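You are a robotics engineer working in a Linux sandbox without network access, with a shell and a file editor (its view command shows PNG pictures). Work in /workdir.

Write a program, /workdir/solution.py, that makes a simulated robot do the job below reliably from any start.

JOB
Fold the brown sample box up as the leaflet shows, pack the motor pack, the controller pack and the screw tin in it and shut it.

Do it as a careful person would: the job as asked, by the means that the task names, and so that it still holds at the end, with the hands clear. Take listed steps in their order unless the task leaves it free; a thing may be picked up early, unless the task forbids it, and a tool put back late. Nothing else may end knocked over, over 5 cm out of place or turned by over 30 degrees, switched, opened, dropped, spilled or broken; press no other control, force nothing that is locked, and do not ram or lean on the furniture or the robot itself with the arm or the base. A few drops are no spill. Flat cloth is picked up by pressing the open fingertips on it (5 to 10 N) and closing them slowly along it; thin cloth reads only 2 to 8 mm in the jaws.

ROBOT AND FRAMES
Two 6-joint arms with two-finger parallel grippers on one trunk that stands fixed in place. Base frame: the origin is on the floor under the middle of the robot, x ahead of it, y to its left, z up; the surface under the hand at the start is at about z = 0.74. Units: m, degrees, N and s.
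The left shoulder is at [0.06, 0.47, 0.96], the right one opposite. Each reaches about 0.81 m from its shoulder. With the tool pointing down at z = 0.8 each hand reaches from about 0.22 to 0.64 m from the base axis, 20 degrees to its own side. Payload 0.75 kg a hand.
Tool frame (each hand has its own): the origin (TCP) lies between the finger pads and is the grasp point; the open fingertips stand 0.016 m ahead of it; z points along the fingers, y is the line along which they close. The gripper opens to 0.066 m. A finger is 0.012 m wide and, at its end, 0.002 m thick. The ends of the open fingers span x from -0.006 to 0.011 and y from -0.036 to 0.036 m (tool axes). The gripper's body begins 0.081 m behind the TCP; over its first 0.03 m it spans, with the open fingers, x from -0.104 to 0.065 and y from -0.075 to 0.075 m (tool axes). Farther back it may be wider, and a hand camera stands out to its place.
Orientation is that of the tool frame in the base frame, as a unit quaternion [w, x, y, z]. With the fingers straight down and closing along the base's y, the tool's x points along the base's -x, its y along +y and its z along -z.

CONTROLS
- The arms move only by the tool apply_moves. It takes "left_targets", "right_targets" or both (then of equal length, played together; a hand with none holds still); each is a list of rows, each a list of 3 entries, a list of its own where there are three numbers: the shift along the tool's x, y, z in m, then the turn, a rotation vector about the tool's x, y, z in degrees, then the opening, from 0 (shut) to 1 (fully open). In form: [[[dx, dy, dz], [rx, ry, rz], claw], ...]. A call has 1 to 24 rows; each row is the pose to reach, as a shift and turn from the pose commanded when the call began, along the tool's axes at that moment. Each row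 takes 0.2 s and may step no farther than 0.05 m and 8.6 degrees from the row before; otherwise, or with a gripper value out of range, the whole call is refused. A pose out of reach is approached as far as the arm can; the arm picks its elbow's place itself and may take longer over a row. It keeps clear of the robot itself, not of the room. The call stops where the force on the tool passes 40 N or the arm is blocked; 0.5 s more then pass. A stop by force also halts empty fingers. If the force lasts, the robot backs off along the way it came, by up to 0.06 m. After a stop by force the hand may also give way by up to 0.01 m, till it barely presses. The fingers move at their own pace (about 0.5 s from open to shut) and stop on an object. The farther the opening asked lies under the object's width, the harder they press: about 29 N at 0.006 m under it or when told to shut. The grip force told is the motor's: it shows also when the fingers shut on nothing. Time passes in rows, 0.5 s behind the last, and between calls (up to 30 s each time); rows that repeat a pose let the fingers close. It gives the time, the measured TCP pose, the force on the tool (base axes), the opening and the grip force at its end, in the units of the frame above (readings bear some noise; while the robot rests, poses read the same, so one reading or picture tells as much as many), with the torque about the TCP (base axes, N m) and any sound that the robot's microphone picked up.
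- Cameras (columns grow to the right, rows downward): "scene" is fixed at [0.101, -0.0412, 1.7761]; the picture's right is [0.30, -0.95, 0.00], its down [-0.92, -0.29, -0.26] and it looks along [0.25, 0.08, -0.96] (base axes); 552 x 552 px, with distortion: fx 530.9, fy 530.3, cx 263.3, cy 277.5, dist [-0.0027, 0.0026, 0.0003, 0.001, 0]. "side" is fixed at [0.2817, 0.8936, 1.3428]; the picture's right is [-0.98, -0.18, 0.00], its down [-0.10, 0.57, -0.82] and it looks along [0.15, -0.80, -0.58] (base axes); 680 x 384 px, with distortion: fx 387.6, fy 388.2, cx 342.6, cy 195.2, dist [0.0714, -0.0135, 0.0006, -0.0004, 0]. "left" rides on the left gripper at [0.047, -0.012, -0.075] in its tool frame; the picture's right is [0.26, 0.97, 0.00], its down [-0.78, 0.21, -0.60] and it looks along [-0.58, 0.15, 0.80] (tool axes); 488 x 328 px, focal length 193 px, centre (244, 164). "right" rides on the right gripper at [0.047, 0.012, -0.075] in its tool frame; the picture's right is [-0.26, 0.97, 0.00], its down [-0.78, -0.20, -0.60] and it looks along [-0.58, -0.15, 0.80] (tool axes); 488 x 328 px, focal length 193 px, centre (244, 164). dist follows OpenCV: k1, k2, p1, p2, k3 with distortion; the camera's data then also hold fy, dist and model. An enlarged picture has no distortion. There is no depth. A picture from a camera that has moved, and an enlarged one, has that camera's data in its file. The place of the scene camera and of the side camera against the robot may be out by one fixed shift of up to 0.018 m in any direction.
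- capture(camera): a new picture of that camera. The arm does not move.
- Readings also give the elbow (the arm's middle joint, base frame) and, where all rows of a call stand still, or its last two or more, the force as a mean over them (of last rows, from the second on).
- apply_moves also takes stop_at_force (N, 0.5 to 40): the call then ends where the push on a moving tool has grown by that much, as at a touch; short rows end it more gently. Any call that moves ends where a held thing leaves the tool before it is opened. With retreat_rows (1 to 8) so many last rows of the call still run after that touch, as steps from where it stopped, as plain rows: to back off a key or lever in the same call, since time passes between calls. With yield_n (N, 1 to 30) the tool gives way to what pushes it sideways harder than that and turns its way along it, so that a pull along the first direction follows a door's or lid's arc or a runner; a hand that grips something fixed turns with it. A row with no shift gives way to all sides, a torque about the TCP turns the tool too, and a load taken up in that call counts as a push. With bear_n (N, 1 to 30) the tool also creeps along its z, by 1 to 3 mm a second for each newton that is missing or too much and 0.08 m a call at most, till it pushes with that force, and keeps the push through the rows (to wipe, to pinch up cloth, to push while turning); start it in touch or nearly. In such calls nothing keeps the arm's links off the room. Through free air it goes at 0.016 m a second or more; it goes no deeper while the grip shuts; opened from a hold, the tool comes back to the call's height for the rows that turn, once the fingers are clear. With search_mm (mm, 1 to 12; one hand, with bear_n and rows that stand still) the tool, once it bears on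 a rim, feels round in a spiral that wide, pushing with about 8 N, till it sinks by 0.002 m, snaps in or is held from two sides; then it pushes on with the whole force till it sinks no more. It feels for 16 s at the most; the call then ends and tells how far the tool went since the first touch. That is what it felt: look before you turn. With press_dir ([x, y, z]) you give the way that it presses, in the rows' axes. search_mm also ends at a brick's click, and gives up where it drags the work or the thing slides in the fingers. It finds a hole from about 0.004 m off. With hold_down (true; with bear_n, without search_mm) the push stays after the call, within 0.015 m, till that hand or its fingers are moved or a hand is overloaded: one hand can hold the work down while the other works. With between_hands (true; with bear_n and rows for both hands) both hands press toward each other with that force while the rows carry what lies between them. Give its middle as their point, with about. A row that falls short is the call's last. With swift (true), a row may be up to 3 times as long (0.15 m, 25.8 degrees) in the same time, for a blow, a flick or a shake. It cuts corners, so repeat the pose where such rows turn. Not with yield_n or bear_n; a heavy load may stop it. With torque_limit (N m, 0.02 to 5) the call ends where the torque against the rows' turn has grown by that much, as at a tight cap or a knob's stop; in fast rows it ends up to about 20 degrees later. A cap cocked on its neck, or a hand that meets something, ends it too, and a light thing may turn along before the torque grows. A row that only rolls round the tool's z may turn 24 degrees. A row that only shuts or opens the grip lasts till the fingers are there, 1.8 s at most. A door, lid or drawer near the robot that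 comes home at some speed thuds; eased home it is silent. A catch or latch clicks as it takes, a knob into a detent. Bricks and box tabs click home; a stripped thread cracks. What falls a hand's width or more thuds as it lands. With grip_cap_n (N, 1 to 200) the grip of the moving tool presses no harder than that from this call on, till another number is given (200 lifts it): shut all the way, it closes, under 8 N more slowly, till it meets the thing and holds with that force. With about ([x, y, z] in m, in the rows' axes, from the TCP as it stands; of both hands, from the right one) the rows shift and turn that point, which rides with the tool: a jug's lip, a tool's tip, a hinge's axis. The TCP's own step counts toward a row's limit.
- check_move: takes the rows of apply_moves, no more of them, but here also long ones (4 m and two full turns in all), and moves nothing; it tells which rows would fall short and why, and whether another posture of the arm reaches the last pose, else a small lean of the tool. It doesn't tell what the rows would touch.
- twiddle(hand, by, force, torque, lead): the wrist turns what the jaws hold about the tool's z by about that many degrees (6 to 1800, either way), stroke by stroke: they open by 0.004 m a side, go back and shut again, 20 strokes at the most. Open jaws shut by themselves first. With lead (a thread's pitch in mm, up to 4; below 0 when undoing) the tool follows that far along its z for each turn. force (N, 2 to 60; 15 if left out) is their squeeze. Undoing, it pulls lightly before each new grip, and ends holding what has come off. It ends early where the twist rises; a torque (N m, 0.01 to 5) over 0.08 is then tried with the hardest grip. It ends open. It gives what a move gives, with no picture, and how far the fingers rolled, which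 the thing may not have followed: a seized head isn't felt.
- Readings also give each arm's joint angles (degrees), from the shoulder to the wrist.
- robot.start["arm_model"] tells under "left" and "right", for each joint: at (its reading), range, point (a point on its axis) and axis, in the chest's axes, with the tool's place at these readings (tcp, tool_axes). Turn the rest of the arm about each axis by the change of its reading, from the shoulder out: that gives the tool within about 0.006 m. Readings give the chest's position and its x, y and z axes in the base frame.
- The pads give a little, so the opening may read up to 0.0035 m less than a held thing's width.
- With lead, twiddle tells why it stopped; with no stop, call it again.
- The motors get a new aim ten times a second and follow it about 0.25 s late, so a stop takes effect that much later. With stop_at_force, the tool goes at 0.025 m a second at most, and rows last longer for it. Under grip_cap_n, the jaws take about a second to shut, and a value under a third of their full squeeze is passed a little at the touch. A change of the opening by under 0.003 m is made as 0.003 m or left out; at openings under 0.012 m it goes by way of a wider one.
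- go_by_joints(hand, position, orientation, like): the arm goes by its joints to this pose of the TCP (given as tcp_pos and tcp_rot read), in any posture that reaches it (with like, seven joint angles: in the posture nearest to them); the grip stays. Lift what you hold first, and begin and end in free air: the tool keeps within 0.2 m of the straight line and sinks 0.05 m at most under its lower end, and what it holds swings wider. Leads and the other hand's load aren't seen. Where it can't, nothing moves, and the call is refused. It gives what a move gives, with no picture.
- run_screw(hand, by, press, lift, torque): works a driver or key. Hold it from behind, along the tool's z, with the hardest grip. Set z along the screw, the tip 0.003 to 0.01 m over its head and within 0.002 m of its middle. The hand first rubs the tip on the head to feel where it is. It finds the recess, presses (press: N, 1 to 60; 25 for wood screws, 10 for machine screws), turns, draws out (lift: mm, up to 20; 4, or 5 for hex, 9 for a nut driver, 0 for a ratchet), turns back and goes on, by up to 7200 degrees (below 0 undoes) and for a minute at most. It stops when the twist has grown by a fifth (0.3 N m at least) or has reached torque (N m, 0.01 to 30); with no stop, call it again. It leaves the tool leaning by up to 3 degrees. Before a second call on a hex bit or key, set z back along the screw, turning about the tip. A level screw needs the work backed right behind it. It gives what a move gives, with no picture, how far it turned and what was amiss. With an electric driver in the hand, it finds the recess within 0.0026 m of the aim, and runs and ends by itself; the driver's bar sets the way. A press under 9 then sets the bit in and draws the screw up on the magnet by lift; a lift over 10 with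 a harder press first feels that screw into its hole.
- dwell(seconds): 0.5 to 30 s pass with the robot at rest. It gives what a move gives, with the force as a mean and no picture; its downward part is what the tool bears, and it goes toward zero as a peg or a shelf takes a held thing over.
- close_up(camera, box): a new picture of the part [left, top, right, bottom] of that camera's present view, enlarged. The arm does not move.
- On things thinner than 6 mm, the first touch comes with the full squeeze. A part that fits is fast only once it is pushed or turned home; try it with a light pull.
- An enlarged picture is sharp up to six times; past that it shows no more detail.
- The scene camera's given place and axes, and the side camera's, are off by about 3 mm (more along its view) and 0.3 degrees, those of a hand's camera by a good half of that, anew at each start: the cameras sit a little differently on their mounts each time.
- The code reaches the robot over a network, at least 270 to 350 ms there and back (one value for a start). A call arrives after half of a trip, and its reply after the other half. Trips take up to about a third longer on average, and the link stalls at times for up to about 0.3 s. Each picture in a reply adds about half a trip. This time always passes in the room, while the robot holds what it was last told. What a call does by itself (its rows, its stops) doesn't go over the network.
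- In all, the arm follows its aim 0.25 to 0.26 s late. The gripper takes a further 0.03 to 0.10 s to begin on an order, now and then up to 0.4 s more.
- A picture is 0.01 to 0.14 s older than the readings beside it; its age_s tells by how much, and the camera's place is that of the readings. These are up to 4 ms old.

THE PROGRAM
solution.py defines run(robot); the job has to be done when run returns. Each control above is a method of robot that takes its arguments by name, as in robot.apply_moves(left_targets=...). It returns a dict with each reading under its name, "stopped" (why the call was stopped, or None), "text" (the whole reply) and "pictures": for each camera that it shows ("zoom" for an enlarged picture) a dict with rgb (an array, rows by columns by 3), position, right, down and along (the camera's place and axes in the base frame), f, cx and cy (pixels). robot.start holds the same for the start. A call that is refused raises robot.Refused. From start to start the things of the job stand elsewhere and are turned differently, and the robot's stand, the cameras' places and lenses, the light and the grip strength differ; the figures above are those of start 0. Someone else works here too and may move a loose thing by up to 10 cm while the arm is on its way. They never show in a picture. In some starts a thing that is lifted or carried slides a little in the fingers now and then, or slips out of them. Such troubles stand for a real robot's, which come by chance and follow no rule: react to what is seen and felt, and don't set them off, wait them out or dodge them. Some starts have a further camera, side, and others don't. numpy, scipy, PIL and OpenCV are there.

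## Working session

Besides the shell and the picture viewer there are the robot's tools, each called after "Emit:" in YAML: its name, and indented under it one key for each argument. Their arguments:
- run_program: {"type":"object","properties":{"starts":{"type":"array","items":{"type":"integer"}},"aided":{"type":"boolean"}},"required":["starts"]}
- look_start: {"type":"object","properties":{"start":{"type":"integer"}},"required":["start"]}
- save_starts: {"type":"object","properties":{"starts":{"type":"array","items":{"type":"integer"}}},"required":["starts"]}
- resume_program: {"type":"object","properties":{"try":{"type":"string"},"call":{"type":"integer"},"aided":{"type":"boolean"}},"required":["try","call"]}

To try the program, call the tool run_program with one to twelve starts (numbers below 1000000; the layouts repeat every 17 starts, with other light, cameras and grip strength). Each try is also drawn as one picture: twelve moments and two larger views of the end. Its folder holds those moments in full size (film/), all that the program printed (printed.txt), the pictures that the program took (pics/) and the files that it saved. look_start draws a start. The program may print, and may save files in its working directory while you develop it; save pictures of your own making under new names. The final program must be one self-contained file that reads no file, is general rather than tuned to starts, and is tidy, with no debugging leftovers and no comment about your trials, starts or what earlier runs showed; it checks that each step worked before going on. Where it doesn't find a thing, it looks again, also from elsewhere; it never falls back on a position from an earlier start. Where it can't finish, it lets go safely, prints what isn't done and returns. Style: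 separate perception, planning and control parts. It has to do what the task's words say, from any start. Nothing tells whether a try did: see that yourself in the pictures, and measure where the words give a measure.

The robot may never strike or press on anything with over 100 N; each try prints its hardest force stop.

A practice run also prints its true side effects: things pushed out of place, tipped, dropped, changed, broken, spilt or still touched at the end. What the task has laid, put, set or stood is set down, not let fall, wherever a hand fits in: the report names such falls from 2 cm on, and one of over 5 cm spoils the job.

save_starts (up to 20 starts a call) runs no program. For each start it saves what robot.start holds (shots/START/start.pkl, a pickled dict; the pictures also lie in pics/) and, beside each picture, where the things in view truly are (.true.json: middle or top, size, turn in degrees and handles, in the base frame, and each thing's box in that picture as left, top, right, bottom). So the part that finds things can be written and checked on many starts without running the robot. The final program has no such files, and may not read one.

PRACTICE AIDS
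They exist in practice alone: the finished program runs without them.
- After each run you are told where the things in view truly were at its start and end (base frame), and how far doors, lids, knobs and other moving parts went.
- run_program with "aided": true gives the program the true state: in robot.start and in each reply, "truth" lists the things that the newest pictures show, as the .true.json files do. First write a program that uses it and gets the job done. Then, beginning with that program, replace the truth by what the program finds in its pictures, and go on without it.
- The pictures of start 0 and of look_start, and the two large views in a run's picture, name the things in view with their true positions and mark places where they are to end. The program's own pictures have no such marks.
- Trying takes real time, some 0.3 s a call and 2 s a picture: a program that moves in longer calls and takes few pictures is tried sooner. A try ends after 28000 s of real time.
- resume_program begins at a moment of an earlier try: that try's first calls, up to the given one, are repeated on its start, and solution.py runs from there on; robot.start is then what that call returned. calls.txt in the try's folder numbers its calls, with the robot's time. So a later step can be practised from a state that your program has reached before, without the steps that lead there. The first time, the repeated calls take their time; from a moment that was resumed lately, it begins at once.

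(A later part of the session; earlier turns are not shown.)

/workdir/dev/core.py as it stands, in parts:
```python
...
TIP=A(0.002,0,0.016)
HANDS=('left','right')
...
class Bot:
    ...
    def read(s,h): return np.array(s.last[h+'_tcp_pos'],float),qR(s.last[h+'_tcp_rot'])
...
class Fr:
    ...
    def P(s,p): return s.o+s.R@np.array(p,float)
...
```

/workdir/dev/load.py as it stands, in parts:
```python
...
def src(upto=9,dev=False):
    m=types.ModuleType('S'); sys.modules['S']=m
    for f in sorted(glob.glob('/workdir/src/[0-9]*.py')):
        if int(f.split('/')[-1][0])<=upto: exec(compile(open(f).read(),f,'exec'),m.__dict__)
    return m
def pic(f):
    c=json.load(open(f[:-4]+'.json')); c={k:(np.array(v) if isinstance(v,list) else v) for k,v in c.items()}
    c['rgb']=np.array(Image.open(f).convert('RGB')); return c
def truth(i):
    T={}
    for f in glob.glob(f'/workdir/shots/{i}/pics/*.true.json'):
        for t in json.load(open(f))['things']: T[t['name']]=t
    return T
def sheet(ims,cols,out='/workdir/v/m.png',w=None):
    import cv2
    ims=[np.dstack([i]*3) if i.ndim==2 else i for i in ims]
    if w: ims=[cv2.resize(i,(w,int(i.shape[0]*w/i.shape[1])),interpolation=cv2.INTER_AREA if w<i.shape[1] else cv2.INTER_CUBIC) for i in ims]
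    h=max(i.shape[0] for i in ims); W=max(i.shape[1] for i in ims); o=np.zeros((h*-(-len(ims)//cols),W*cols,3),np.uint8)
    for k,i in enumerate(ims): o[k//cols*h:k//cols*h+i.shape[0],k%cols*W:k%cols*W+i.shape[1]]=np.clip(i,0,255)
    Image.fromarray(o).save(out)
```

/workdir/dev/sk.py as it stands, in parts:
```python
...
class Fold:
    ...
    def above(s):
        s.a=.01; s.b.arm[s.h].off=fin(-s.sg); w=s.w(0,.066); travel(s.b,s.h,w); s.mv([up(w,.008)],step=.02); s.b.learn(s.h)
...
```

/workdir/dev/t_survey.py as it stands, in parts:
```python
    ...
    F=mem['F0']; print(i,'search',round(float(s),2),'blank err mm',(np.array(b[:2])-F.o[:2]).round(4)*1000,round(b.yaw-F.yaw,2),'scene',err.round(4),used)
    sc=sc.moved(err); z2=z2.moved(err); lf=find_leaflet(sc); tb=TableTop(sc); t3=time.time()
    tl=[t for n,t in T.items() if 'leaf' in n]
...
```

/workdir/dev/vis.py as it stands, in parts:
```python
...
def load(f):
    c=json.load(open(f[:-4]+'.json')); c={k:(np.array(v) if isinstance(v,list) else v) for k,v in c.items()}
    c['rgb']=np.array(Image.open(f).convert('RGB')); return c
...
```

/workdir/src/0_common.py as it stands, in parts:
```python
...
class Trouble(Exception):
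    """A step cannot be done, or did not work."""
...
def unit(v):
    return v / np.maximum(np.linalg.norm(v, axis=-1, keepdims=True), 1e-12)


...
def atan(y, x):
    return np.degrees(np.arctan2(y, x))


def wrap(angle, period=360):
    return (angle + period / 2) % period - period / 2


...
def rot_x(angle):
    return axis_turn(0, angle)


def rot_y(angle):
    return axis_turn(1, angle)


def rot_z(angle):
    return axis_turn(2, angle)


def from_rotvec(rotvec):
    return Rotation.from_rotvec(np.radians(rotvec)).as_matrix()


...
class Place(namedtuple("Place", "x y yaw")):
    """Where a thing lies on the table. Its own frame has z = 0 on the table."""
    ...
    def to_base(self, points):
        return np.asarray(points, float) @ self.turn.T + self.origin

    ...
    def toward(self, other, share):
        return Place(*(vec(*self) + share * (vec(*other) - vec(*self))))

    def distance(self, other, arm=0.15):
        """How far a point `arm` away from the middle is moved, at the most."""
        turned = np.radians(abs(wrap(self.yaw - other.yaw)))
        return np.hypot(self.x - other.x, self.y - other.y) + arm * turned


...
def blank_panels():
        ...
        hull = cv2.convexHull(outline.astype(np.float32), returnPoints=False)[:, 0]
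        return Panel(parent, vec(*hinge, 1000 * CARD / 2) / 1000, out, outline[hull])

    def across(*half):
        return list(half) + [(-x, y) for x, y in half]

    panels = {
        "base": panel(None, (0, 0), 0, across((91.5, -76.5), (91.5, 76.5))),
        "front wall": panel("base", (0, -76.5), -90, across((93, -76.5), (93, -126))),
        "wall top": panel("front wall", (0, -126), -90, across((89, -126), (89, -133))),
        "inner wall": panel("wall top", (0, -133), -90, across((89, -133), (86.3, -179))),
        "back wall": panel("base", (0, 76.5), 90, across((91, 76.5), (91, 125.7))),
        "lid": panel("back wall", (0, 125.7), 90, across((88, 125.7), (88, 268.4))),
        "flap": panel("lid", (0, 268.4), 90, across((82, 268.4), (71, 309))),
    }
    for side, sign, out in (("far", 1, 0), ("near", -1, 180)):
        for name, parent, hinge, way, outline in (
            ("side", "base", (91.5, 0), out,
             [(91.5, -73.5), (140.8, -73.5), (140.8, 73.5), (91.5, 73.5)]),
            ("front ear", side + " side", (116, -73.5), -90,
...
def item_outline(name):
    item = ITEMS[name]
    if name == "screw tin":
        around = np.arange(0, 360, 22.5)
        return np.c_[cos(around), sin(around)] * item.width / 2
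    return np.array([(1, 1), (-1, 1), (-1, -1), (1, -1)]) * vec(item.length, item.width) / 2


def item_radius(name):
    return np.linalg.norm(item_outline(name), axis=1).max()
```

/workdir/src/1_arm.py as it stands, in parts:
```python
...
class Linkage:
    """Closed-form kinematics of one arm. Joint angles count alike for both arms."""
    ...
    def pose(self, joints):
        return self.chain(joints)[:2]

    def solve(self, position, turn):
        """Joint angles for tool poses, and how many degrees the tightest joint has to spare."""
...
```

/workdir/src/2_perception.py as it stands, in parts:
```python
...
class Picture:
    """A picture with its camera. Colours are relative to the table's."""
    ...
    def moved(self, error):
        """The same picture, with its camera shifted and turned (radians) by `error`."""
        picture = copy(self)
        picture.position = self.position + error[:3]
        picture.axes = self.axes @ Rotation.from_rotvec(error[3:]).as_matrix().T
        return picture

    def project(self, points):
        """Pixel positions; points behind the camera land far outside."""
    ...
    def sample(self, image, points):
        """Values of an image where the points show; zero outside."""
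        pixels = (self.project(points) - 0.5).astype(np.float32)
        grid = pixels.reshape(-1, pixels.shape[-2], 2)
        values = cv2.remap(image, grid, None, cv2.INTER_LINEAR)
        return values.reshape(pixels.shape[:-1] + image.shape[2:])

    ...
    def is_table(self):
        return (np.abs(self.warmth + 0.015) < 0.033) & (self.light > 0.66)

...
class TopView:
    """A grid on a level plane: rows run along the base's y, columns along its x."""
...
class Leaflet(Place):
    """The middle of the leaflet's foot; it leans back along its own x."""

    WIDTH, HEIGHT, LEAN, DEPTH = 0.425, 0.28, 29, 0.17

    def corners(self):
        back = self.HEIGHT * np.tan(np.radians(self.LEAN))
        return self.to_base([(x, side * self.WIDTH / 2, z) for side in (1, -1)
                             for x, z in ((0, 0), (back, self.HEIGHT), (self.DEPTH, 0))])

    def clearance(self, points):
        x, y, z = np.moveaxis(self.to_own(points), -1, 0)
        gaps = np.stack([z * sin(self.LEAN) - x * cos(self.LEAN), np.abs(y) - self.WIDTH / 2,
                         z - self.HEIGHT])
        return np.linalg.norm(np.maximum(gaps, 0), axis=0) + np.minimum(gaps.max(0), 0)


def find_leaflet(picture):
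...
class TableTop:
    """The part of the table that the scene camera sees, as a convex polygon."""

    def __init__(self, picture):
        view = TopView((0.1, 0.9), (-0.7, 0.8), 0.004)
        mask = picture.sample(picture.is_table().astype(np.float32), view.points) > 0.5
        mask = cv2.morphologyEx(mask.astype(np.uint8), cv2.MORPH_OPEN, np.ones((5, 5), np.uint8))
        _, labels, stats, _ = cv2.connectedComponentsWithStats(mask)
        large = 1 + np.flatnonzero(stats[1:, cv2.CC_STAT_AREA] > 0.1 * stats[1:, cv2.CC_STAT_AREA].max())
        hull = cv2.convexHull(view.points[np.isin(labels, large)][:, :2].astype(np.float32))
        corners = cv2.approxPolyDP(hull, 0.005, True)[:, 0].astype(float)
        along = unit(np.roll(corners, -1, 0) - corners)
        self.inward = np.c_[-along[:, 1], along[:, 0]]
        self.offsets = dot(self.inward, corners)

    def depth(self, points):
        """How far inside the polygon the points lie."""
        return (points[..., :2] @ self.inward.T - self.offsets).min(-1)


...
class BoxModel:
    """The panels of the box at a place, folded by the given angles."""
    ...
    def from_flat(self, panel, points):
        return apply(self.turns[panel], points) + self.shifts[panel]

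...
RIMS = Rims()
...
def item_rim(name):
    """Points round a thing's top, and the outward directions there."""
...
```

```bash
cd /workdir && head -14 runs/055_start1/calls.txt; sed -i "s|hv=\[.*|hv=[(h,np.degrees(q)*L[h].signs,Picture(pic(f))) for (h,n,q,c),f in zip(mem['views'],[f for f in sorted(glob.glob(d+'/pics/*t.png')) if '000_' not in f])]|" dev/t_survey.py; python3 dev/t_survey.py 1 8
```

```text
1 2.3 s go_by_joints
2 4.6 s go_by_joints
3 4.9 s capture
4 5.3 s close_up
5 5.8 s close_up
6 9.1 s apply_moves
7 9.4 s capture
8 12.9 s apply_moves
9 13.2 s capture
10 17.1 s apply_moves
11 17.4 s capture
12 19.6 s apply_moves
13 19.9 s capture
14 23.2 s apply_moves
calib 0 {None: 1, 'left': 6, 'right': 5} [0.6 0.9 0.6 0.7 0.2 0.2 0.2 0.3 0.6 9.1 0.4 0.4]
calib 1 {None: 1, 'left': 6, 'right': 5} [0.7 0.9 0.8 0.8 0.3 0.1 0.1 0.3 0.5 0.4 0.5 0.4]
calib 2 {None: 1, 'left': 6, 'right': 5} [0.6 0.9 0.8 0.9 0.3 0.2 0.1 0.3 0.5 0.4 0.5 0.4]
calib 3 {None: 1, 'left': 6, 'right': 5} [0.6 0.9 0.8 0.8 0.3 0.1 0.1 0.3 0.4 0.4 0.5 0.4]
1 search 0.81 blank err mm [ 2.6 -0.6] -0.3 scene [-0.0001  0.0098 -0.0138 -0.0036 -0.0024 -0.0063] {None: 1, 'left': 6, 'right': 5}
  leaflet [0.6575 0.155  2.5   ] [] depth 0.067
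items [('mot', 0.84), ('mot', 0.42), ('mot', 0.41), ('mot', 0.17), ('con', 0.74), ('con', 0.74), ('con', 0.21), ('con', 0.47), ('scr', 0.85), ('scr', 0.46), ('scr', 0.39), ('scr', 0.34)]
   [('scr', 0.85, array([ 1. , -1.5]), np.float64(7.0)), ('mot', 0.84, array([1., 0.]), np.float64(-0.5)), ('con', 0.74, array([ 0.5, -3.5]), np.float64(0.0))]
  time [0.3 2.6 0.3 1.7]
calib 0 {None: 1, 'left': 6, 'right': 5} [0.5 0.4 0.6 0.3 0.2 0.2 0.7 0.5 0.4 0.4 0.3 0.5]
calib 1 {None: 1, 'left': 6, 'right': 6} [0.6 0.3 0.6 0.3 0.2 0.2 0.7 0.1 0.4 0.4 0.4 0.3 0.5]
calib 2 {None: 1, 'left': 6, 'right': 6} [0.6 0.3 0.6 0.3 0.2 0.2 0.7 0.1 0.4 0.5 0.4 0.3 0.5]
calib 3 {None: 1, 'left': 6, 'right': 6} [0.6 0.3 0.6 0.3 0.2 0.2 0.7 0.1 0.4 0.5 0.3 0.3 0.5]
8 search 0.83 blank err mm [ 2.3 -1.4] 0.21 scene [-0.0007  0.0044 -0.0129 -0.0013 -0.0054 -0.0014] {None: 1, 'left': 6, 'right': 6}
  leaflet [0.52  0.355 0.5  ] [(array([0.537 , 0.3537]), 1.0)] depth -0.029
items [('mot', 0.84), ('mot', 0.33), ('mot', 0.26), ('mot', 0.68), ('con', 0.55), ('con', 0.45), ('con', 0.37), ('con', 0.41), ('scr', 0.79), ('scr', 0.47), ('scr', 0.29), ('scr', 0.45)]
   [('mot', 0.84, array([ 1.5, -1. ]), np.float64(-0.5)), ('scr', 0.79, array([ 1. , -0.5]), np.float64(-7.0)), ('con', 0.45, array([ 0.5, -0.5]), np.float64(-1.0))]
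  time [0.3 2.7 0.3 1.6]
```

```bash
cd /workdir && cat >> dev/t_survey.py <<'E'
    im=np.ascontiguousarray(pic(d+'/pics/003_scene.png')['rgb']); c=lf.corners()
    for a,e in((0,3),(0,1),(3,4),(1,4)): cv2.line(im,*[tuple(map(int,sc.project(c[[k]])[0])) for k in(a,e)],(255,0,0),1)
    for n,(s,p) in f.items(): cv2.polylines(im,[sc.project(p.to_base(np.insert(item_outline(n),2,.02,1))).astype(np.int32)],True,(0,255,0))
    g=TopView((.1,.9),(-.7,.8),.002).points.reshape(-1,3); uv=sc.project(g[np.abs(tb.depth(g))<.001]).astype(int); uv=uv[((uv>=0)&(uv<552)).all(1)]; im[uv[:,1],uv[:,0]]=(0,0,255)
    ims=globals().setdefault('ims',[]); ims.append(im)
sheet(ims,4,w=480)
E
python3 dev/t_survey.py | grep -v '^calib [012]' | grep -v '^items' | grep -v time | sed 's/np.float64//g; s/array//g'
```

```text
calib 3 {None: 1, 'left': 6, 'right': 5} [0.6 0.9 0.8 0.8 0.3 0.1 0.1 0.3 0.4 0.4 0.5 0.4]
1 search 0.81 blank err mm [ 2.6 -0.6] -0.3 scene [-0.0001  0.0098 -0.0138 -0.0036 -0.0024 -0.0063] {None: 1, 'left': 6, 'right': 5}
  leaflet [0.6575 0.155  2.5   ] [] depth 0.067
   [('scr', 0.85, ([ 1. , -1.5]), (7.0)), ('mot', 0.84, ([1., 0.]), (-0.5)), ('con', 0.74, ([ 0.5, -3.5]), (0.0))]
calib 3 {None: 1, 'left': 6, 'right': 5} [0.3 0.4 0.4 0.2 0.1 0.2 0.3 0.5 0.5 0.4 0.3 0.4]
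3 search 0.89 blank err mm [ 4.5 -4.4] -0.26 scene [-0.0023 -0.009  -0.0158  0.0016 -0.0017 -0.0017] {None: 1, 'left': 6, 'right': 5}
  leaflet [ 0.6325  0.18   -8.5   ] [] depth 0.069
   [('scr', 0.84, ([ 3., -3.]), (4.0)), ('mot', 0.77, ([ 3.5, -3. ]), (0.5)), ('con', 0.76, ([ 3.5, -5. ]), (0.0))]
calib 3 {None: 1, 'left': 6, 'right': 5} [0.3 0.4 0.5 0.4 0.4 0.3 0.4 0.5 0.3 0.6 0.6 0.4]
4 search 0.76 blank err mm [5.2 1.8] 0.14 scene [-0.002   0.008  -0.016  -0.0017 -0.0037  0.003 ] {None: 1, 'left': 6, 'right': 5}
  leaflet [0.6225 0.275  4.    ] [] depth -0.036
   [('con', 0.87, ([6., 1.]), (0.5)), ('scr', 0.87, ([5., 3.]), (4.0)), ('mot', 0.85, ([6.5, 3. ]), (-0.5))]
calib 3 {None: 1, 'left': 6, 'right': 5} [0.4 0.3 0.6 0.3 0.3 0.4 0.4 0.3 0.3 0.4 0.3 0.4]
5 search 0.79 blank err mm [6.3 0.7] 0.34 scene [-0.0008  0.0083 -0.0106 -0.0034 -0.0012  0.0024] {None: 1, 'left': 6, 'right': 5}
  leaflet [ 0.5375  0.23   -8.5   ] [(([0.5497, 0.2234]), -8.0)] depth 0.068
   [('scr', 0.82, ([4.5, 0.5]), (3.0)), ('con', 0.8, ([7. , 1.5]), (0.5)), ('mot', 0.8, ([6.5, 0.5]), (-1.0))]
calib 3 {None: 1, 'left': 6, 'right': 5} [0.5 0.3 0.4 0.5 0.4 0.4 0.3 0.5 0.3 0.4 0.2 0.4]
6 search 0.81 blank err mm [-2.6 -1. ] 0.16 scene [ 0.0014  0.0088 -0.0065 -0.     -0.0041 -0.0009] {None: 1, 'left': 6, 'right': 5}
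  leaflet [  0.6125   0.27   -16.5   ] [] depth 0.065
   [('scr', 0.88, ([-3., -1.]), (-4.0)), ('mot', 0.84, ([-3., -2.]), (-0.5)), ('con', 0.79, ([-2., -1.]), (0.0))]
calib 3 {None: 1, 'left': 6, 'right': 6} [0.6 0.3 0.6 0.3 0.2 0.2 0.7 0.1 0.4 0.5 0.3 0.3 0.5]
8 search 0.83 blank err mm [ 2.3 -1.4] 0.21 scene [-0.0007  0.0044 -0.0129 -0.0013 -0.0054 -0.0014] {None: 1, 'left': 6, 'right': 6}
  leaflet [0.52  0.355 0.5  ] [(([0.537 , 0.3537]), 1.0)] depth -0.029
   [('mot', 0.84, ([ 1.5, -1. ]), (-0.5)), ('scr', 0.79, ([ 1. , -0.5]), (-7.0)), ('con', 0.45, ([ 0.5, -0.5]), (-1.0))]
calib 3 {None: 1, 'left': 6, 'right': 6} [0.3 0.4 0.3 0.2 0.3 0.4 0.4 0.2 0.3 0.6 0.3 0.3 0.3]
10 search 0.87 blank err mm [10.6  0.6] 0.38 scene [-0.0032  0.0077 -0.012  -0.0013 -0.0014 -0.0024] {None: 1, 'left': 6, 'right': 6}
  leaflet [0.685  0.2575 5.5   ] [] depth 0.068
   [('scr', 0.8, ([9. , 1.5]), (1.0)), ('con', 0.75, ([11.,  0.]), (-1.0)), ('mot', 0.7, ([11.5,  3.5]), (3.0))]
calib 3 {None: 1, 'left': 6, 'right': 6} [0.4 0.6 0.5 0.6 0.2 0.3 0.5 0.2 0.7 0.2 0.4 0.3 0.5]
11 search 0.76 blank err mm [ 0.1 -2.4] -0.18 scene [-0.0042  0.0081 -0.0091 -0.0012 -0.0003 -0.002 ] {None: 1, 'left': 6, 'right': 6}
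  leaflet [ 0.6375  0.2375 10.    ] [] depth 0.068
   [('mot', 0.82, ([ 1.5, -1.5]), (0.5)), ('scr', 0.81, ([ 1., -1.]), (3.0)), ('con', 0.77, ([ 0.5, -1.5]), (-0.5))]
calib 3 {None: 1, 'left': 6, 'right': 5} [0.7 0.5 0.3 0.7 0.4 0.4 0.4 0.4 0.3 0.5 0.4 0.3]
12 search 0.82 blank err mm [ 7.5 -1.8] 0.18 scene [ 0.0112  0.0079 -0.0142  0.0028  0.0046 -0.0063] {None: 1, 'left': 6, 'right': 5}
  leaflet [  0.555   0.36  -12.5  ] [] depth -0.067
   [('scr', 0.84, ([9. , 0.5]), (-6.0)), ('mot', 0.73, ([ 6.5, -2.5]), (-3.0)), ('con', 0.73, ([ 8.5, -1. ]), (1.0))]
calib 3 {None: 1, 'left': 6, 'right': 5} [0.5 0.3 0.7 0.4 0.3 0.2 0.3 0.3 0.4 0.3 0.5 0.5]
13 search 0.8 blank err mm [-1.9  1.9] 0.24 scene [-0.0049  0.003  -0.0149 -0.0042 -0.0035  0.0034] {None: 1, 'left': 6, 'right': 5}
  leaflet [0.655  0.2175 2.    ] [] depth 0.066
   [('scr', 0.84, ([-0.5,  3.5]), (-3.0)), ('con', 0.78, ([1.5, 4. ]), (1.0)), ('mot', 0.74, ([3. , 2.5]), (0.5))]
calib 3 {None: 1, 'left': 6, 'right': 5} [0.5 0.6 0.5 0.6 0.4 0.3 0.4 0.4 0.7 0.3 0.9 0.4]
14 search 0.78 blank err mm [-0.4 -6.1] -0.55 scene [ 0.0051 -0.0021 -0.0075 -0.0026 -0.0034 -0.0082] {None: 1, 'left': 6, 'right': 5}
  leaflet [  0.53     0.2075 -12.5   ] [(([0.5486, 0.2126]), -12.0)] depth 0.073
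   [('scr', 0.83, ([-2., -9.]), (4.0)), ('con', 0.77, ([-3., -5.]), (-1.0)), ('mot', 0.74, ([-0.5, -5.5]), (-1.0))]
calib 3 {None: 1, 'left': 6, 'right': 5} [0.4 0.3 0.3 0.2 0.3 0.3 0.6 0.3 0.4 0.4 0.5 0.1]
16 search 0.57 blank err mm [ 0.9 -3.4] -0.15 scene [-0.0054 -0.0003 -0.0182 -0.0002  0.0004 -0.0044] {None: 1, 'left': 6, 'right': 5}
  leaflet [  0.55   0.26 -12.5 ] [] depth 0.02
   [('scr', 0.88, ([ 0.5, -2.5]), (-6.0)), ('mot', 0.81, ([ 1. , -2.5]), (1.0)), ('con', 0.79, ([ 1. , -2.5]), (0.0))]
```

View /workdir/v/m.png

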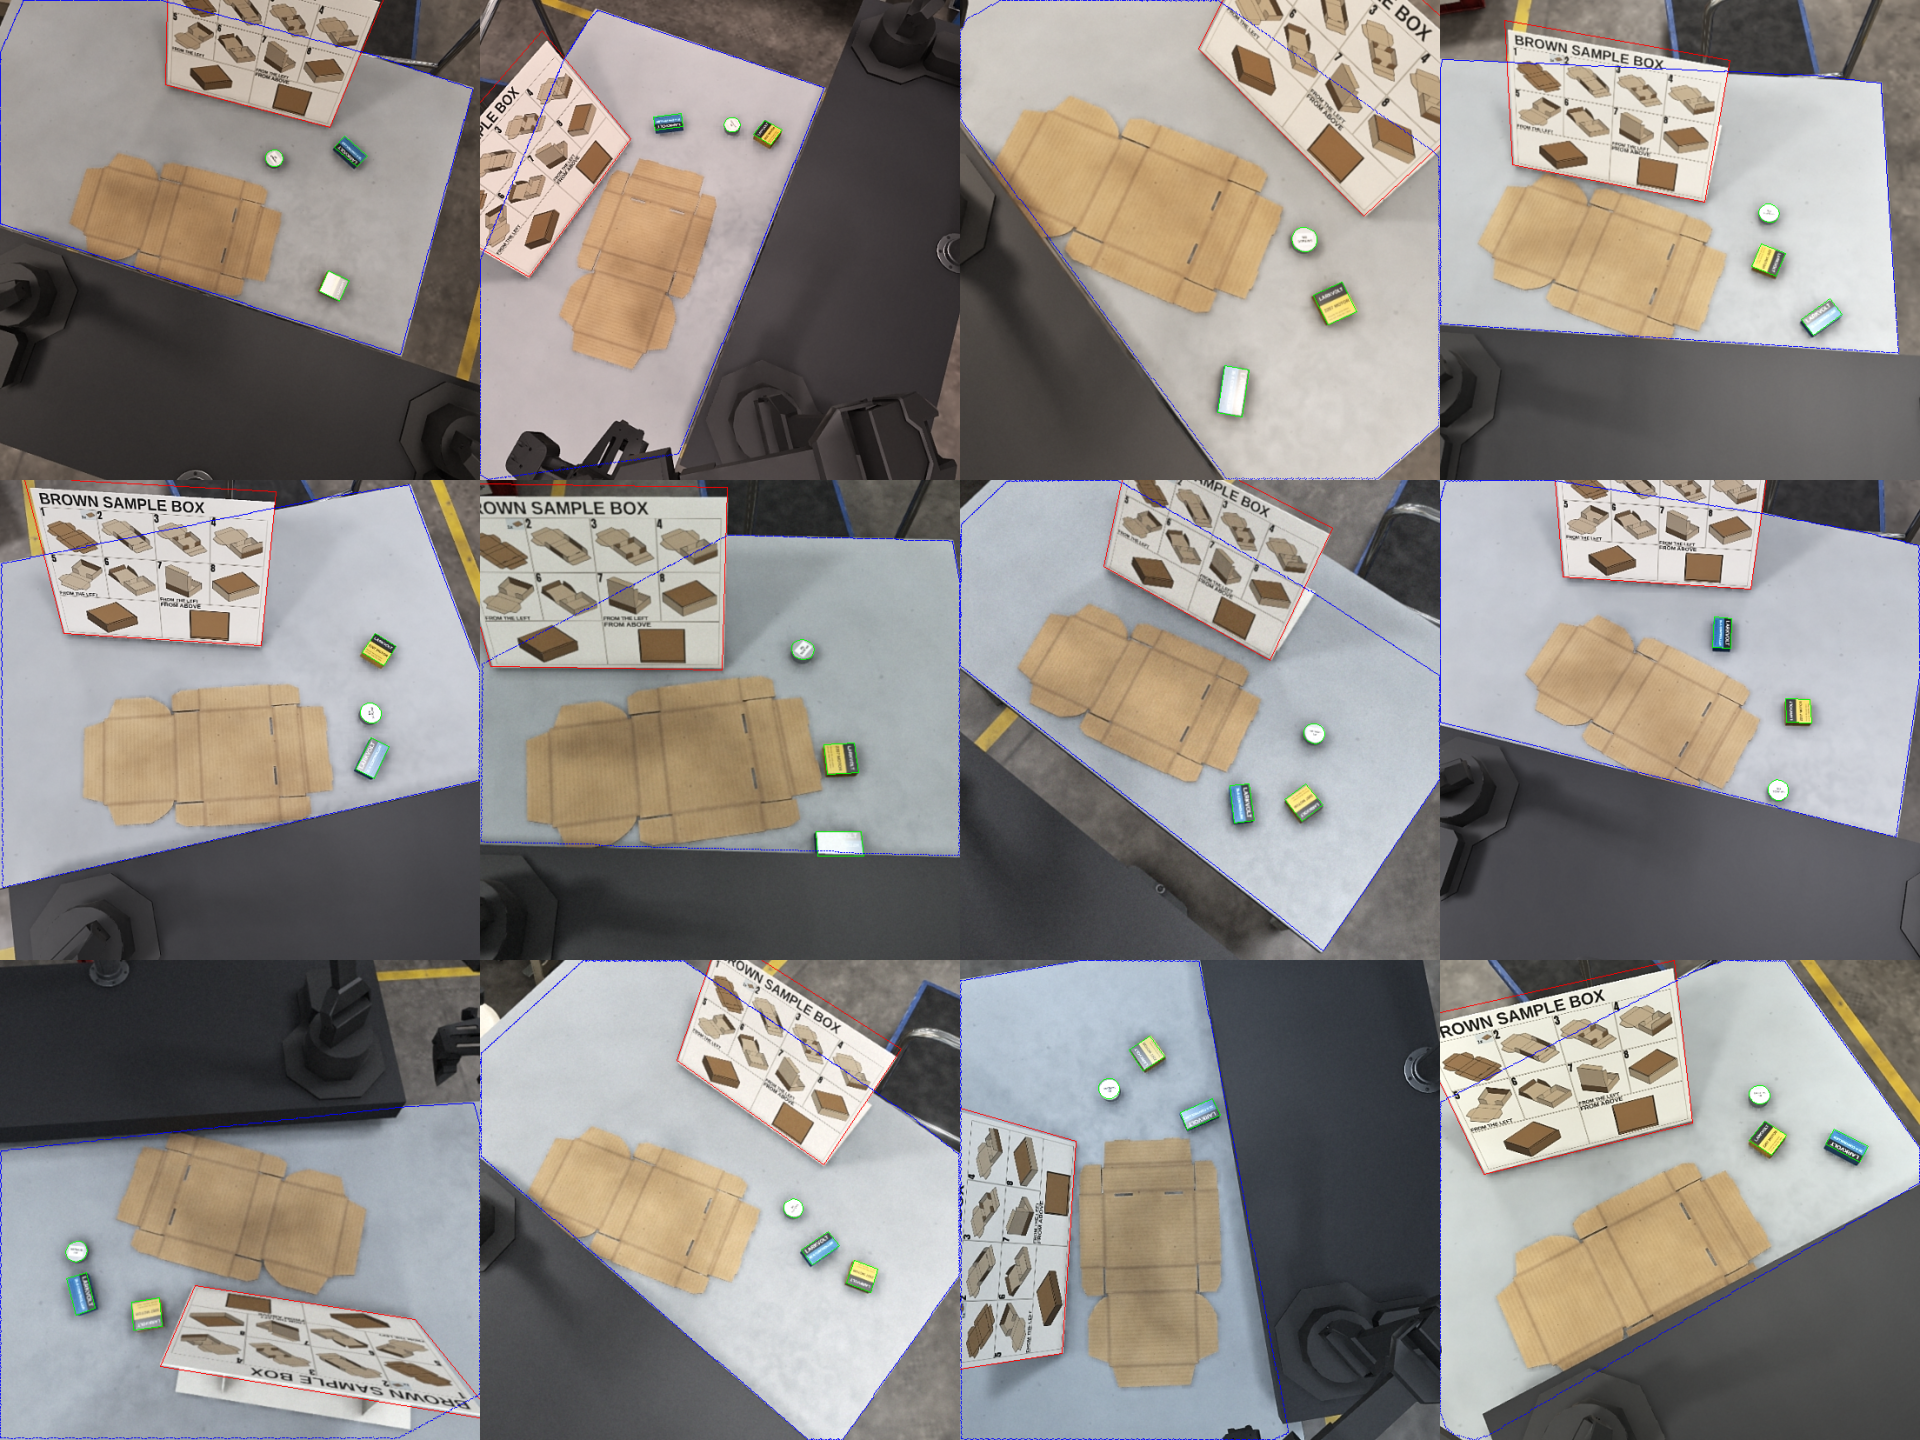

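```bash
cd /workdir && python3 - <<'E'
import re
s=open('src/2_perception.py').read()
s=s.replace("0.425, 0.28, 29, 0.17","0.425, 0.28, 27, 0.17")
s=s.replace('''    """The part of the table that the scene camera sees, as a convex polygon."""

    def __init__(self, picture):
        view = TopView((0.1, 0.9), (-0.7, 0.8), 0.004)
        mask = picture.sample(picture.is_table().astype(np.float32), view.points) > 0.5
''','''    """The part of the table that pictures show, as a convex polygon."""

    def __init__(self, pictures):
        view = TopView((0.1, 0.9), (-0.7, 0.8), 0.004)
        mask = np.zeros(view.points.shape[:2], bool)
        for picture in pictures:
            steep = unit(picture.position - view.points)[..., 2] > 0.65
            mask |= steep & (picture.sample(picture.is_table().astype(np.float32), view.points) > 0.5)
''')
open('src/2_perception.py','w').write(s)
E
sed -i 's/TableTop(sc)/TableTop([sc])/' dev/t_survey.py
cat > src/3_paths.py <<'E'
# =============================================================================
# Planning: the hands' paths, each in the frame of the thing that is handled
# =============================================================================

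# A point of a path. `push` is the force that the tool's point `at` is to put on
# the work; the soft arm is sent beyond the point by as much as that takes.
Way = namedtuple("Way", "position turn claw push at")
MM = 0.001


def way(point, turn, claw, push=(0, 0, 0), at=TIP):
    """The way that brings the tool's point `at` to `point`."""
    return Way(vec(*point) - turn @ at, turn, claw, vec(*push), at)


def fingertip(side, gap):
    return TIP + vec(0, side * gap / 2, 0)


def raised(point, height, **changes):
    return point._replace(position=point.position + height * UP, push=np.zeros(3), **changes)


def placed(place, ways):
    return [Way(place.to_base(w.position), place.turn @ w.turn, w.claw, place.turn @ w.push, w.at)
            for w in ways]


def gripper_points(position, turn, claw):
    """Points on the hand's surface, the fingers first."""
    fingers = [(0.002 + side_x * (0.006 + 0.15 * back), side_y * (claw / 2 + 0.003 + 0.36 * back), 0.016 - back)
               for back in (0, 0.015, 0.035, 0.065) for side_x in (1, -1) for side_y in (1, -1)]
    body = [(x, side * y, z) for side in (1, -1) for x, y, z in (
        (0.022, 0.075, -0.081), (-0.022, 0.075, -0.081), (0.022, 0.075, -0.111), (-0.022, 0.075, -0.111),
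        (-0.06, 0.025, -0.081), (-0.104, 0.025, -0.081), (-0.125, 0.025, -0.125), (-0.125, 0.025, -0.16),
        (0.065, 0.03, -0.075), (0.075, 0.03, -0.12), (0.045, 0.04, -0.2), (-0.045, 0.04, -0.2))]
    return position + np.array(fingers + body) @ turn.T


def thinned(points, cell):
    return points[np.unique(np.round(points / cell), axis=0, return_index=True)[1]]


class Path:
    """One way to do a piece of work: a hand, and the legs of its path by name."""

    def __init__(self, hand, **legs):
        self.hand, self.legs = hand, legs
        ways = [w for leg in legs.values() for w in leg]
        self.first = ways[0]
        keys = [ways[0]]
        for w in ways[1:]:
            turned = np.trace(keys[-1].turn.T @ w.turn) < 1 + 2 * cos(20)
            if turned or np.linalg.norm(w.position - keys[-1].position) > 0.025 or w is ways[-1]:
                keys.append(w)
        self.positions = np.array([w.position for w in keys])
        self.turns = np.array([w.turn for w in keys])
        self.swept = thinned(np.vstack([gripper_points(*w[:3]) for w in ways]), 0.02)


def toward_work(hand):
    """The rough azimuth from a shoulder to the box."""
    return -50 if hand == "left" else 50


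def leaning(hand, tilt):
    """Tilts the fingers away from the shoulder, which lets the arm reach farther."""
    return from_rotvec(rot_z(toward_work(hand)) @ vec(0, -tilt, 0))


# -------------------------------------------- panels that lie on the table

def springs_back_to(angle):
    """Where a crease comes to rest after it was bent this far."""
    return max(0.0, 0.555 * angle - 4.7)


class Astride(Path):
    """The open hand astride a crease.

    The inner fingertip holds the blank down at `foot`, measured outward from the
    crease; the outer one works the panel round as the hand shuts and rolls.
    """

    def __init__(self, hand, flip, name, along, length, roll):
        self.flip, self.name, self.length, self.roll = flip, name, length, roll
        panel = PANELS[name]
        self.frame = rot_z(panel.out)
        self.hinge = panel.hinge * (1, 1, 0) + self.frame @ vec(0, along, 0)
        self.first_inset = min(FULL - length - 0.0055, 0.018)
        super().__init__(hand, reach=[self.way(-self.first_inset, -2, FULL, lift=0.07),
                                      self.way(-self.first_inset, -3, FULL),
                                      self.way(-0.026, roll / 2, 0.055),
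                                      self.way(-0.026, roll, 0.05), self.way(-0.026, roll, 0.01)])

    def way(self, foot, roll, gap, claw=None, press=0, pull=0, lift=0):
        point = self.hinge + self.frame @ vec(foot, 0, CARD + lift + 0.002 * max(0, sin(roll)))
        turn = self.frame @ rot_y(-roll) @ DOWN @ rot_z(90 * self.flip)
        return way(point, turn, gap if claw is None else claw, self.frame @ vec(-pull, 0, -press),
                   fingertip(-self.flip, gap))

    def to_edge(self, inset, angle):
        """From the inner fingertip to the panel's edge: outward and upward."""
        return inset + self.length * cos(angle), self.length * sin(angle) - CARD

    def lift_arc(self, inset):
        """(roll, gap, angle) while the outer fingertip carries the panel's edge."""
        arc = []
        for angle in np.r_[np.arange(0.3, 4, 0.8), np.arange(4.5, 10, 1.4), np.arange(11, 90, 2.8)]:
            out, up = self.to_edge(inset, angle)
            if atan(up, out) > self.roll or angle - atan(up, out) > 24:
                break
            arc.append((atan(up, out), np.hypot(out, up) - 0.001, angle))
        return arc

    def turn_arc(self, inset, start):
        """The same for a raised panel, whose edge lies higher up on the finger."""
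        arc, height = [], self.to_edge(inset, start)[1]
        for angle in np.arange(start, 130, 4.0):
            out, up = self.to_edge(inset, angle)
            gap = np.sqrt(max(out**2 + up**2 - height**2, 1e-4))
            roll = atan(up, out) - atan(height, gap)
            if arc and (roll > self.roll or angle - roll > 58):
                break
            arc.append((roll, gap, angle))
        return arc

    def gap_for(self, inset, angle, roll):
        """The opening at which the outer finger holds the panel at an angle."""
        foot = vec(-inset, CARD / 2 + 0.002 * sin(roll))
        across, down = vec(cos(roll), sin(roll)), vec(sin(roll), -cos(roll))
        outside = vec(sin(angle), -cos(angle))
        edge = self.length * vec(cos(angle), sin(angle)) + CARD / 2 * outside
        if angle - roll < 90 and (edge - foot) @ down < 0:
            return (edge - foot) @ across
        return (CARD / 2 - outside @ foot) / (outside @ across)

    def overfold_arc(self, inset, start, roll, gap, goal):
        """(roll, gap) on to beyond the upright, in steps that the gripper can make, and the end angle."""
        most, first_roll, arc = self.roll + 1, roll, []
        end = min(goal, 90 + most + np.degrees(np.arcsin((inset * cos(most) - CARD / 2) / self.length)))
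        for angle in np.arange(start, min(125, goal - 4), 0.5):
            wanted = np.clip(angle - 62, first_roll, most)
            narrower = self.gap_for(inset, angle, wanted)
            if gap - narrower >= 0.0032:
                gap = narrower
            elif wanted - roll < 4:
                continue
            roll = wanted
            arc.append((roll, gap))
        roll = min(most, max(first_roll, end - 62))
        last = self.gap_for(inset, end, roll)
        return arc + [(roll, (gap + last) / 2), (roll, last)], end


def astride_paths(hand, name, along, length, roll):
    return [Astride(hand, flip, name, along, length, roll) for flip in (1, -1)]


def drag_paths():
    """Both fingertips press on the base, so that the flat blank slides along."""
    def path(hand, tilt, spin):
        turn = rot_z(toward_work(hand)) @ rot_y(-tilt) @ DOWN @ rot_z(spin)
        touch = way((0, 0.03, CARD + 0.006 * sin(tilt)), turn, FULL)
        return Path(hand, hover=[raised(touch, 0.015)], grip=[touch],
                    hold=[touch._replace(push=vec(0, 0, -6))],
                    leave=[touch, raised(touch, 0.008), raised(touch, 0.07)])
    return [path(*choice) for choice in product(HANDS, (0, 20), (0, 180))]


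def hold_paths(hand, y):
    """The shut fingers hold the blank down."""
    def path(spin):
        touch = way((0, y, 0.006), leaning(hand, 20) @ rot_z(toward_work(hand)) @ DOWN @ rot_z(spin), 0)
        return Path(hand, hover=[raised(touch, 0.012)], hold=[touch, touch._replace(push=vec(0, 0, -16))],
                    leave=[touch, raised(touch, 0.01), raised(touch, 0.1)])
    return [path(spin) for spin in (0, 180)]


# ------------------------------------------------------ panels that stand

def side_grip_path(hand, sign, y, tilt, spin, press):
    """Pinches a raised side wall from above."""
    turn = rot_x(-tilt if hand == "left" else tilt) @ DOWN @ rot_z(spin)

    def at(z, claw, out=0, down=0):
        return way((sign * (0.0915 + out), y, z), turn, claw, (0, 0, -down))

    return Path(hand, hover=[at(0.066, 0.045, 0.007)],
                grip=[at(0.017, 0.045, 0.007), at(0.017, 0.012, 0.001), at(0.017, 0.012)],
                shut=[at(0.017, 0)], hold=[at(0.017, 0, down=press)],
                leave=[at(0.017, 0)] + [at(0.017, 0.03, 0.005)] * 3 + [at(0.09, 0.03, 0.005)])


def carry_paths(side):
    return [side_grip_path(hand, SIDES[side], 0, tilt, spin, 0)
            for tilt, hand, spin in product((0, 25), HANDS, (90, -90))]


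def ear_paths(hand, sign_x, sign_y):
    """The fingers fork over an ear and turn it in, far enough to outlast its spring."""
    hinge = vec(sign_x * 0.0915, sign_y * 0.0735, 0)

    def path(tilt, spin):
        def at(angle, z=0.014, claw=0.009, out=0):
            swing = rot_z(sign_x * sign_y * angle)
            return way(hinge + swing @ vec(sign_x * (out - 0.003), sign_y * 0.036, z),
                       leaning(hand, tilt) @ swing @ DOWN @ rot_z(spin), claw)

        return Path(hand, hover=[at(0, 0.066, 0.045, 0.011)],
                    turn=[at(0, claw=0.045, out=0.011), at(0, claw=0.022, out=0.007), at(0)]
                    + [at(angle) for angle in np.linspace(0, 150, 25)],
                    leave=[at(angle) for angle in np.linspace(150, 85, 11)]
                    + [at(80, claw=0.02)] * 2 + [at(80, 0.07, 0.02)])
    return [path(*choice) for choice in product((0, 8, 15), (90, -90))]


def tuck_paths(sign):
    """One finger stays outside the side wall; the other sweeps the back ear flat against it."""
    def path(tilt, spin):
        turn = leaning("left", tilt) @ DOWN @ rot_z(spin)

        def at(inner, y, outer=2.5, z=14, claw=None):
            return way(MM * vec(sign * (91.5 + (outer + inner) / 2), 73.5 + y, z), turn,
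                       MM * (outer - inner if claw is None else claw))

        arc = [at(-33 * sin(a) - 2, 33 * cos(a) + 10 * sin(a)**0.5 * (a < 150), np.interp(a, (130, 160), (12, 2.5)))
               for a in np.arange(70, 166, 8.0)]
        return Path("left", hover=[at(-26, 36, 22, 64)],
                    sweep=[at(-26, 36, 22), at(-32, 30, 14)] + arc + [at(-6, -32, claw=0)] * 4,
                    leave=[at(-20, -28, 4), at(-32, -8, 5), at(-34, 16, 6), at(-34, 20, 14), at(-34, 20, 14, 68)])
    return [path(*choice) for choice in product((0, 8, 15), (90, -90))]


# ----------------------------------------------------------- the front wall
# Points here are in mm, with y counted from the front wall's crease.

def front_wall_point(wall, up):
    """A point on the outside of the front wall."""
    return vec(0, 1.5) + up * vec(-cos(wall), sin(wall)) - 1.5 * vec(sin(wall), cos(wall))


def inner_wall_point(wall, rolled, along=36):
    """A point on the inner wall's outside, once that has rolled so far over the front wall."""
    def direction(angle):
        return vec(-cos(angle), sin(angle))

    top = vec(0, 1.5) + 49.5 * direction(wall) + 7 * direction(wall + rolled * (0.25 + 0.25 * (rolled / 180)**2))
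    return top + along * direction(wall + rolled) - 1.5 * vec(sin(wall + rolled), cos(wall + rolled))


def roll_paths():
    """One fingertip raises the front wall and rolls the inner wall over it and down.

    The other finger goes round the far corner meanwhile and then backs the front wall.
    """
    def path(spin):
        side = 1 if spin == 0 else -1

        def at(point, tilt, swing=0, gap=0, claw=None, push=(0, 0, 0)):
            turn = rot_x(tilt) @ rot_z(swing) @ DOWN @ rot_z(spin)
            low_corner = -np.sign(turn[2, 0]) * 0.005 * np.clip(swing / 20, 0, 1)
            return way(MM * (vec(*point) - (0, 76.5, 0)), turn, MM * (gap if claw is None else claw), push,
                       fingertip(side, MM * gap) + (low_corner, 0, 0))

        def between(point, other, push):
            x, y, z = vec(*point) - other
            return at(point, atan(z, y), atan(-x, np.hypot(y, z)), min(66, np.linalg.norm((x, y, z))), push=push)

        def on_inner(wall, rolled, along=36):
            return vec(64, *inner_wall_point(wall, rolled, along))

        def beside(rolled, x, back, below, push, wall=89):
            point = on_inner(wall, rolled)
            return between(point, vec(x, point[1] - back, point[2] - below), push)

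        return Path(
            "right", hover=[at((0, -115, 14), 45)],
            lift=[at((0, y, z), 45) for y, z in ((-113, 2.5), (-99, 2.5), (-94, 20), (-85, 36), (-64, 62), (-38, 82))]
            + [at((25, -12, 90), 45, 20, 20), at(on_inner(88, 30, 38), 45, 50, 60)],
            over=[beside(45, 116, 24, 27, (0, 1, -1)), beside(60, 116, 24, 29, (0, 1, -2)),
                  beside(70, 114, 24, 29, (0, 1, -2))] + [beside(72, x, 24, 29, (0, 1, -2)) for x in (108, 102, 96, 91)],
            down=[beside(90, 91, 24, 29, (-1, 0, -3)), beside(110, 91, 24, 27, (-1, 0, -3)),
                  beside(130, 91, 21, 21, (-1, 0, -3), 88), beside(147, 91, 18, 16, (-1, -1, -3), 86)],
            round=[between(on_inner(86, 147), vec(*other), (0, -2, -3))
                   for other in ((99, 8, 10), (101, -4, 9), (99, -14, 9), (85, -16, 9), (64, -14, 12))]
            + [between(on_inner(88, 152), vec(64, *front_wall_point(88, 16)), (0, 0, -2))],
            pinch=[at((64, 25, 17), 5, 0, 28), at((64, 22, 14), -5, 0, 26), at((64, 17, 15), -1, 0, 20, 14),
                   at((64, 12, 16), 3, 0, 14, 6), at((64, 8.5, 16), 3, 0, 10, 0)],
            leave=[at((64, 3.5, 16), 3, claw=26)] * 3 + [at((64, 3.5, 90), 3, claw=26)])
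    return [path(spin) for spin in (0, 180)]


def seat_paths(sign):
    """Pinches the double wall low down at a tab, so that the tabs come over their slots."""
    def path(tilt, spin):
        def at(z, claw, down=0):
            return way((sign * 0.05, -0.0715, z), rot_y(-tilt) @ DOWN @ rot_z(spin), claw, (0, 0, -down))

        return Path("right", hover=[at(0.066, 0.03)], grip=[at(0.006, 0.03), at(0.006, 0.02)], shut=[at(0.006, 0)],
                    press=[at(0.006, 0, 5)], leave=[at(0.006, 0.025)] * 3 + [at(0.07, 0.025)])
    return [path(*choice) for choice in product((0, 8), (0, 180))]


def top_press_paths():
    """Both fingertips bear on the top of the double wall."""
    def path(spin):
        touch = way((0, -0.073, 0.056), rot_x(35) @ DOWN @ rot_z(spin), FULL)
        return Path("right", hover=[raised(touch, 0.012)], hold=[touch, touch._replace(push=vec(0, 0, -14))],
                    leave=[touch, raised(touch, 0.01), raised(touch, 0.05)])
    return [path(spin) for spin in (90, -90)]


# ------------------------------------------------------------------ the lid
# Points here are (y, z) in mm; `off` is the distance from the panel's middle plane, outward.

def along_panel(start, slope, along, off):
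    return start + along * vec(cos(slope), sin(slope)) + off * vec(sin(slope), -cos(slope))


def on_back(back, along, off):
    return along_panel(vec(76.5, 1.5), back, along, off)


def on_lid(back, lid, along, off):
    return along_panel(on_back(back, 49.2, 0), back + lid, along, off)


def on_flap(back, lid, flap, along, off):
    return along_panel(on_lid(back, lid, 142.7, 0), back + lid + flap, along, off)


def front_grip_paths():
    def path(tilt, spin):
        def at(z, claw, down=0):
            return way((0.03, -0.0735, z), rot_y(-tilt) @ DOWN @ rot_z(spin), claw, (0, 0, -down))

        return Path("right", hover=[at(0.07, 0.03)], grip=[at(0.02, 0.03), at(0.02, 0.018)], shut=[at(0.02, 0)],
                    hold=[at(0.02, 0, 6)], leave=[at(0.02, 0)] + [at(0.02, 0.03)] * 3 + [at(0.1, 0.03)])
    return [path(*choice) for choice in product((0, 12), (0, 180))]


def raise_paths(flap=45):
    """Takes the lid by its flap and breaks its two creases in, so that it stays ajar."""
    def path(top, tilt, spin):
        def at(back, lid, bend, claw=0, along=14, off=0):
            return way(MM * vec(-40, *on_flap(back, lid, bend, along, off)),
                       rot_x(back + lid + bend - 90) @ rot_y(-tilt) @ DOWN @ rot_z(spin), claw)

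        keys = np.array([(0, 0, flap), (3, 30, flap - 15), (5, 64, flap - 20), (top - 12, 12, flap - 20),
                         (0.55 * top - 4, 28, flap - 10)])
        swing = [at(*angles) for a, b, count in zip(keys, keys[1:], (6, 7, 12, 8))
                 for angles in np.linspace(a, b, count)[1:]]
        return Path("left", hover=[at(*keys[0], 0.024, 70, -3)],
                    grip=[at(*keys[0], 0.024, off=-3)] + [at(*keys[0], 0.012)] * 2, shut=[at(*keys[0])],
                    swing=swing, leave=[at(*keys[-1], 0.02)] * 3 + [at(*keys[-1], 0.02, 70)])
    return [path(*choice) for choice in product((97, 87, 77), (0, 15), (0, 180))]


def lid_push_paths(back=18, lid=19):
    """One fingertip pushes the lid over while the other keeps the back wall upright."""
    def path(tilt, spin):
        def astride(first, second, push):
            y, z = second - first
            gap = MM * min(np.hypot(y, z), 66)
            return way(MM * vec(0, *first), rot_x(atan(z, y)) @ rot_y(-tilt) @ DOWN @ rot_z(spin), gap, push,
                       fingertip(-1 if spin == 0 else 1, gap))

        def one(wall, angle, along, off, slope=66, push=0):
            point = on_lid(wall, angle, along, off)
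            return astride(point, point + 40 * vec(cos(slope), -sin(slope)), (0, -push, 0))

        def both(angle, along, push=4, down=2):
            return astride(on_lid(90, angle, along, 2.5), on_back(90, 38, 2.5), (0, -push, -down))

        hover = one(back, lid, 140, 30)
        return Path(
            "left", hover=[hover._replace(position=hover.position + (0, 0.06, 0)), hover],
            up=[one(back, lid, 118, 14), one(back + 8, lid + 3, 118, 2.5), one(40, 24, 118, 2.5),
                one(55, 28, 110, 2.5, push=0.5)],
            wall=[one(70, 28, 70, 2.5, push=1), one(82, 28, 40, 2.5, push=2), both(35, 28, down=1)],
            wings=[both(40, 30), both(46, 36), both(52, 44), both(60, 50), both(69, 52)],
            slack=[both(69, 52, 0.3)], meet=[both(69, 52, 1.5)], bend=[both(70, 52, 5)],
            enter=[both(77, 52, 5, 3)], lower=[both(82, 52, 2, 5)], home=[both(88, 52, 1)],
            leave=[one(90, 70, 52, 25, 35)])
    return [path(*choice) for choice in product((0, 15, 30), (0, 180))]


def flap_push_paths(flap=45):
    """The shut fingers back the tray, then guide the flap in behind the front wall."""
    def path(tilt, spin):
        def at(point, slope=48, push=(0, 0, 0)):
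            return way(MM * vec(0, *point), rot_x(slope) @ rot_y(-tilt) @ DOWN @ rot_z(spin), 0, push)

        def at_flap(lid, bend, push=0, off=3):
            return at(on_flap(90, lid, bend, 24, off), push=push * vec(0, -cos(lid + bend), -sin(lid + bend)))

        return Path(
            "right", hover=[at((-100, 45))], stop=[at((-80, 32))],
            over=[at((-120, 45)), at((-135, 100)), at((-105, 132)), at_flap(67, flap, off=16)],
            meet=[at_flap(68, flap), at_flap(69, 60, 1), at_flap(69, 75, 2)],
            bend=[at_flap(69, 90, 4), at_flap(70, 106, 5.5)], enter=[at_flap(74, 105, 5.5), at_flap(77, 102, 5)],
            lower=[at((-80, 66))], top=[at((-80, 100), 30), at(on_lid(90, 78, 128, 14), 25)],
            home=[at(on_lid(90, 84, 128, 3), 25, (0, 0, -2)), at(on_lid(90, 90, 128, 3), 25, (0, 0, -3))],
            leave=[at(on_lid(90, 90, 128, 6), 25), at(on_lid(90, 90, 128, 50), 25)])
    return [path(*choice) for choice in product((0, 15), (0, 180))]


# ---------------------------------------------------------------- the things
# These paths are in a frame under the thing's middle, turned so that the fingers close along y.

SLOTS = {"motor pack": (-0.036, 0.026), "controller pack": (0.042, 0.012), "screw tin": (-0.03, -0.03)}


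def grasp_path(hand, tilt, claw=FULL):
    height = 0.005 + 0.007 * abs(sin(tilt))
    touch = way((np.tan(np.radians(tilt)) * (0.011 - height), 0, height), rot_y(-tilt) @ DOWN, claw)
    return Path(hand, hover=[raised(touch, 0.06)], grip=[touch])


def nudge_path(hand, tilt, height):
    """Presses on a thing's top, so that it slides along."""
    touch = way((0, 0, height + 0.006 * abs(sin(tilt))), rot_y(-tilt) @ DOWN, 0.016)
    return Path(hand, hover=[raised(touch, 0.03)], grip=[touch], hold=[touch._replace(push=vec(0, 0, -5))],
                leave=[touch, raised(touch, 0.008), raised(touch, 0.05)])


def slot_paths(name):
    slot = SLOTS[name]
    return [Path(hand, lower=[raised(w, 0.003) for leg in grasp_path(hand, tilt, 0.06).legs.values()
                              for w in placed(Place(*slot, spin), leg)]).shifted(-TABLE)
            for tilt, hand, spin in product((0, 10), HANDS[::-1], (90, -90))]


E
python3 - <<'E'
s=open('/workdir/src/3_paths.py').read()
i=s.index('def slot_paths')
s=s[:i]+'''def slot_paths(name):
    def path(tilt, spin):
        touch = way((*SLOTS[name], 0.01), rot_z(spin) @ rot_y(-tilt) @ DOWN, 0.06)
        return Path("right", lower=[raised(touch, 0.06), touch])
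    return [path(*choice) for choice in product((0, 10, -10), (90, -90))]


'''
open('/workdir/src/3_paths.py','w').write(s)
E
cat > src/4_planner.py <<'E'
# =============================================================================
# Planning: where the box and the things are to lie, and how the hands get there
# =============================================================================

# A stage of the job: the paths that it needs (one of each list), and the angles that it leaves.
Stage = namedtuple("Stage", "name paths angles")


def plan_stages():
    def ears(hand, end, sign):
        return {f"{side} {end} ear": ear_paths(hand, SIDES[side], sign) for side in SIDES}

    return [
        Stage("far side", {"fold": astride_paths("left", "far side", 0.02, 0.0493, 44)}, {"far side": 75}),
        Stage("near side", {"fold": astride_paths("left", "near side", -0.02, 0.0493, 44)}, {"near side": 75}),
        Stage("back ears", {"hold": hold_paths("right", -0.11), **ears("left", "back", 1)},
              {"far back ear": 75, "near back ear": 75}),
        Stage("front ears", {"hold": hold_paths("left", 0.15), **ears("right", "front", -1)},
              {"far front ear": 75, "near front ear": 75}),
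        Stage("front wall", {"fold": astride_paths("right", "inner wall", -0.04, 0.046, 40),
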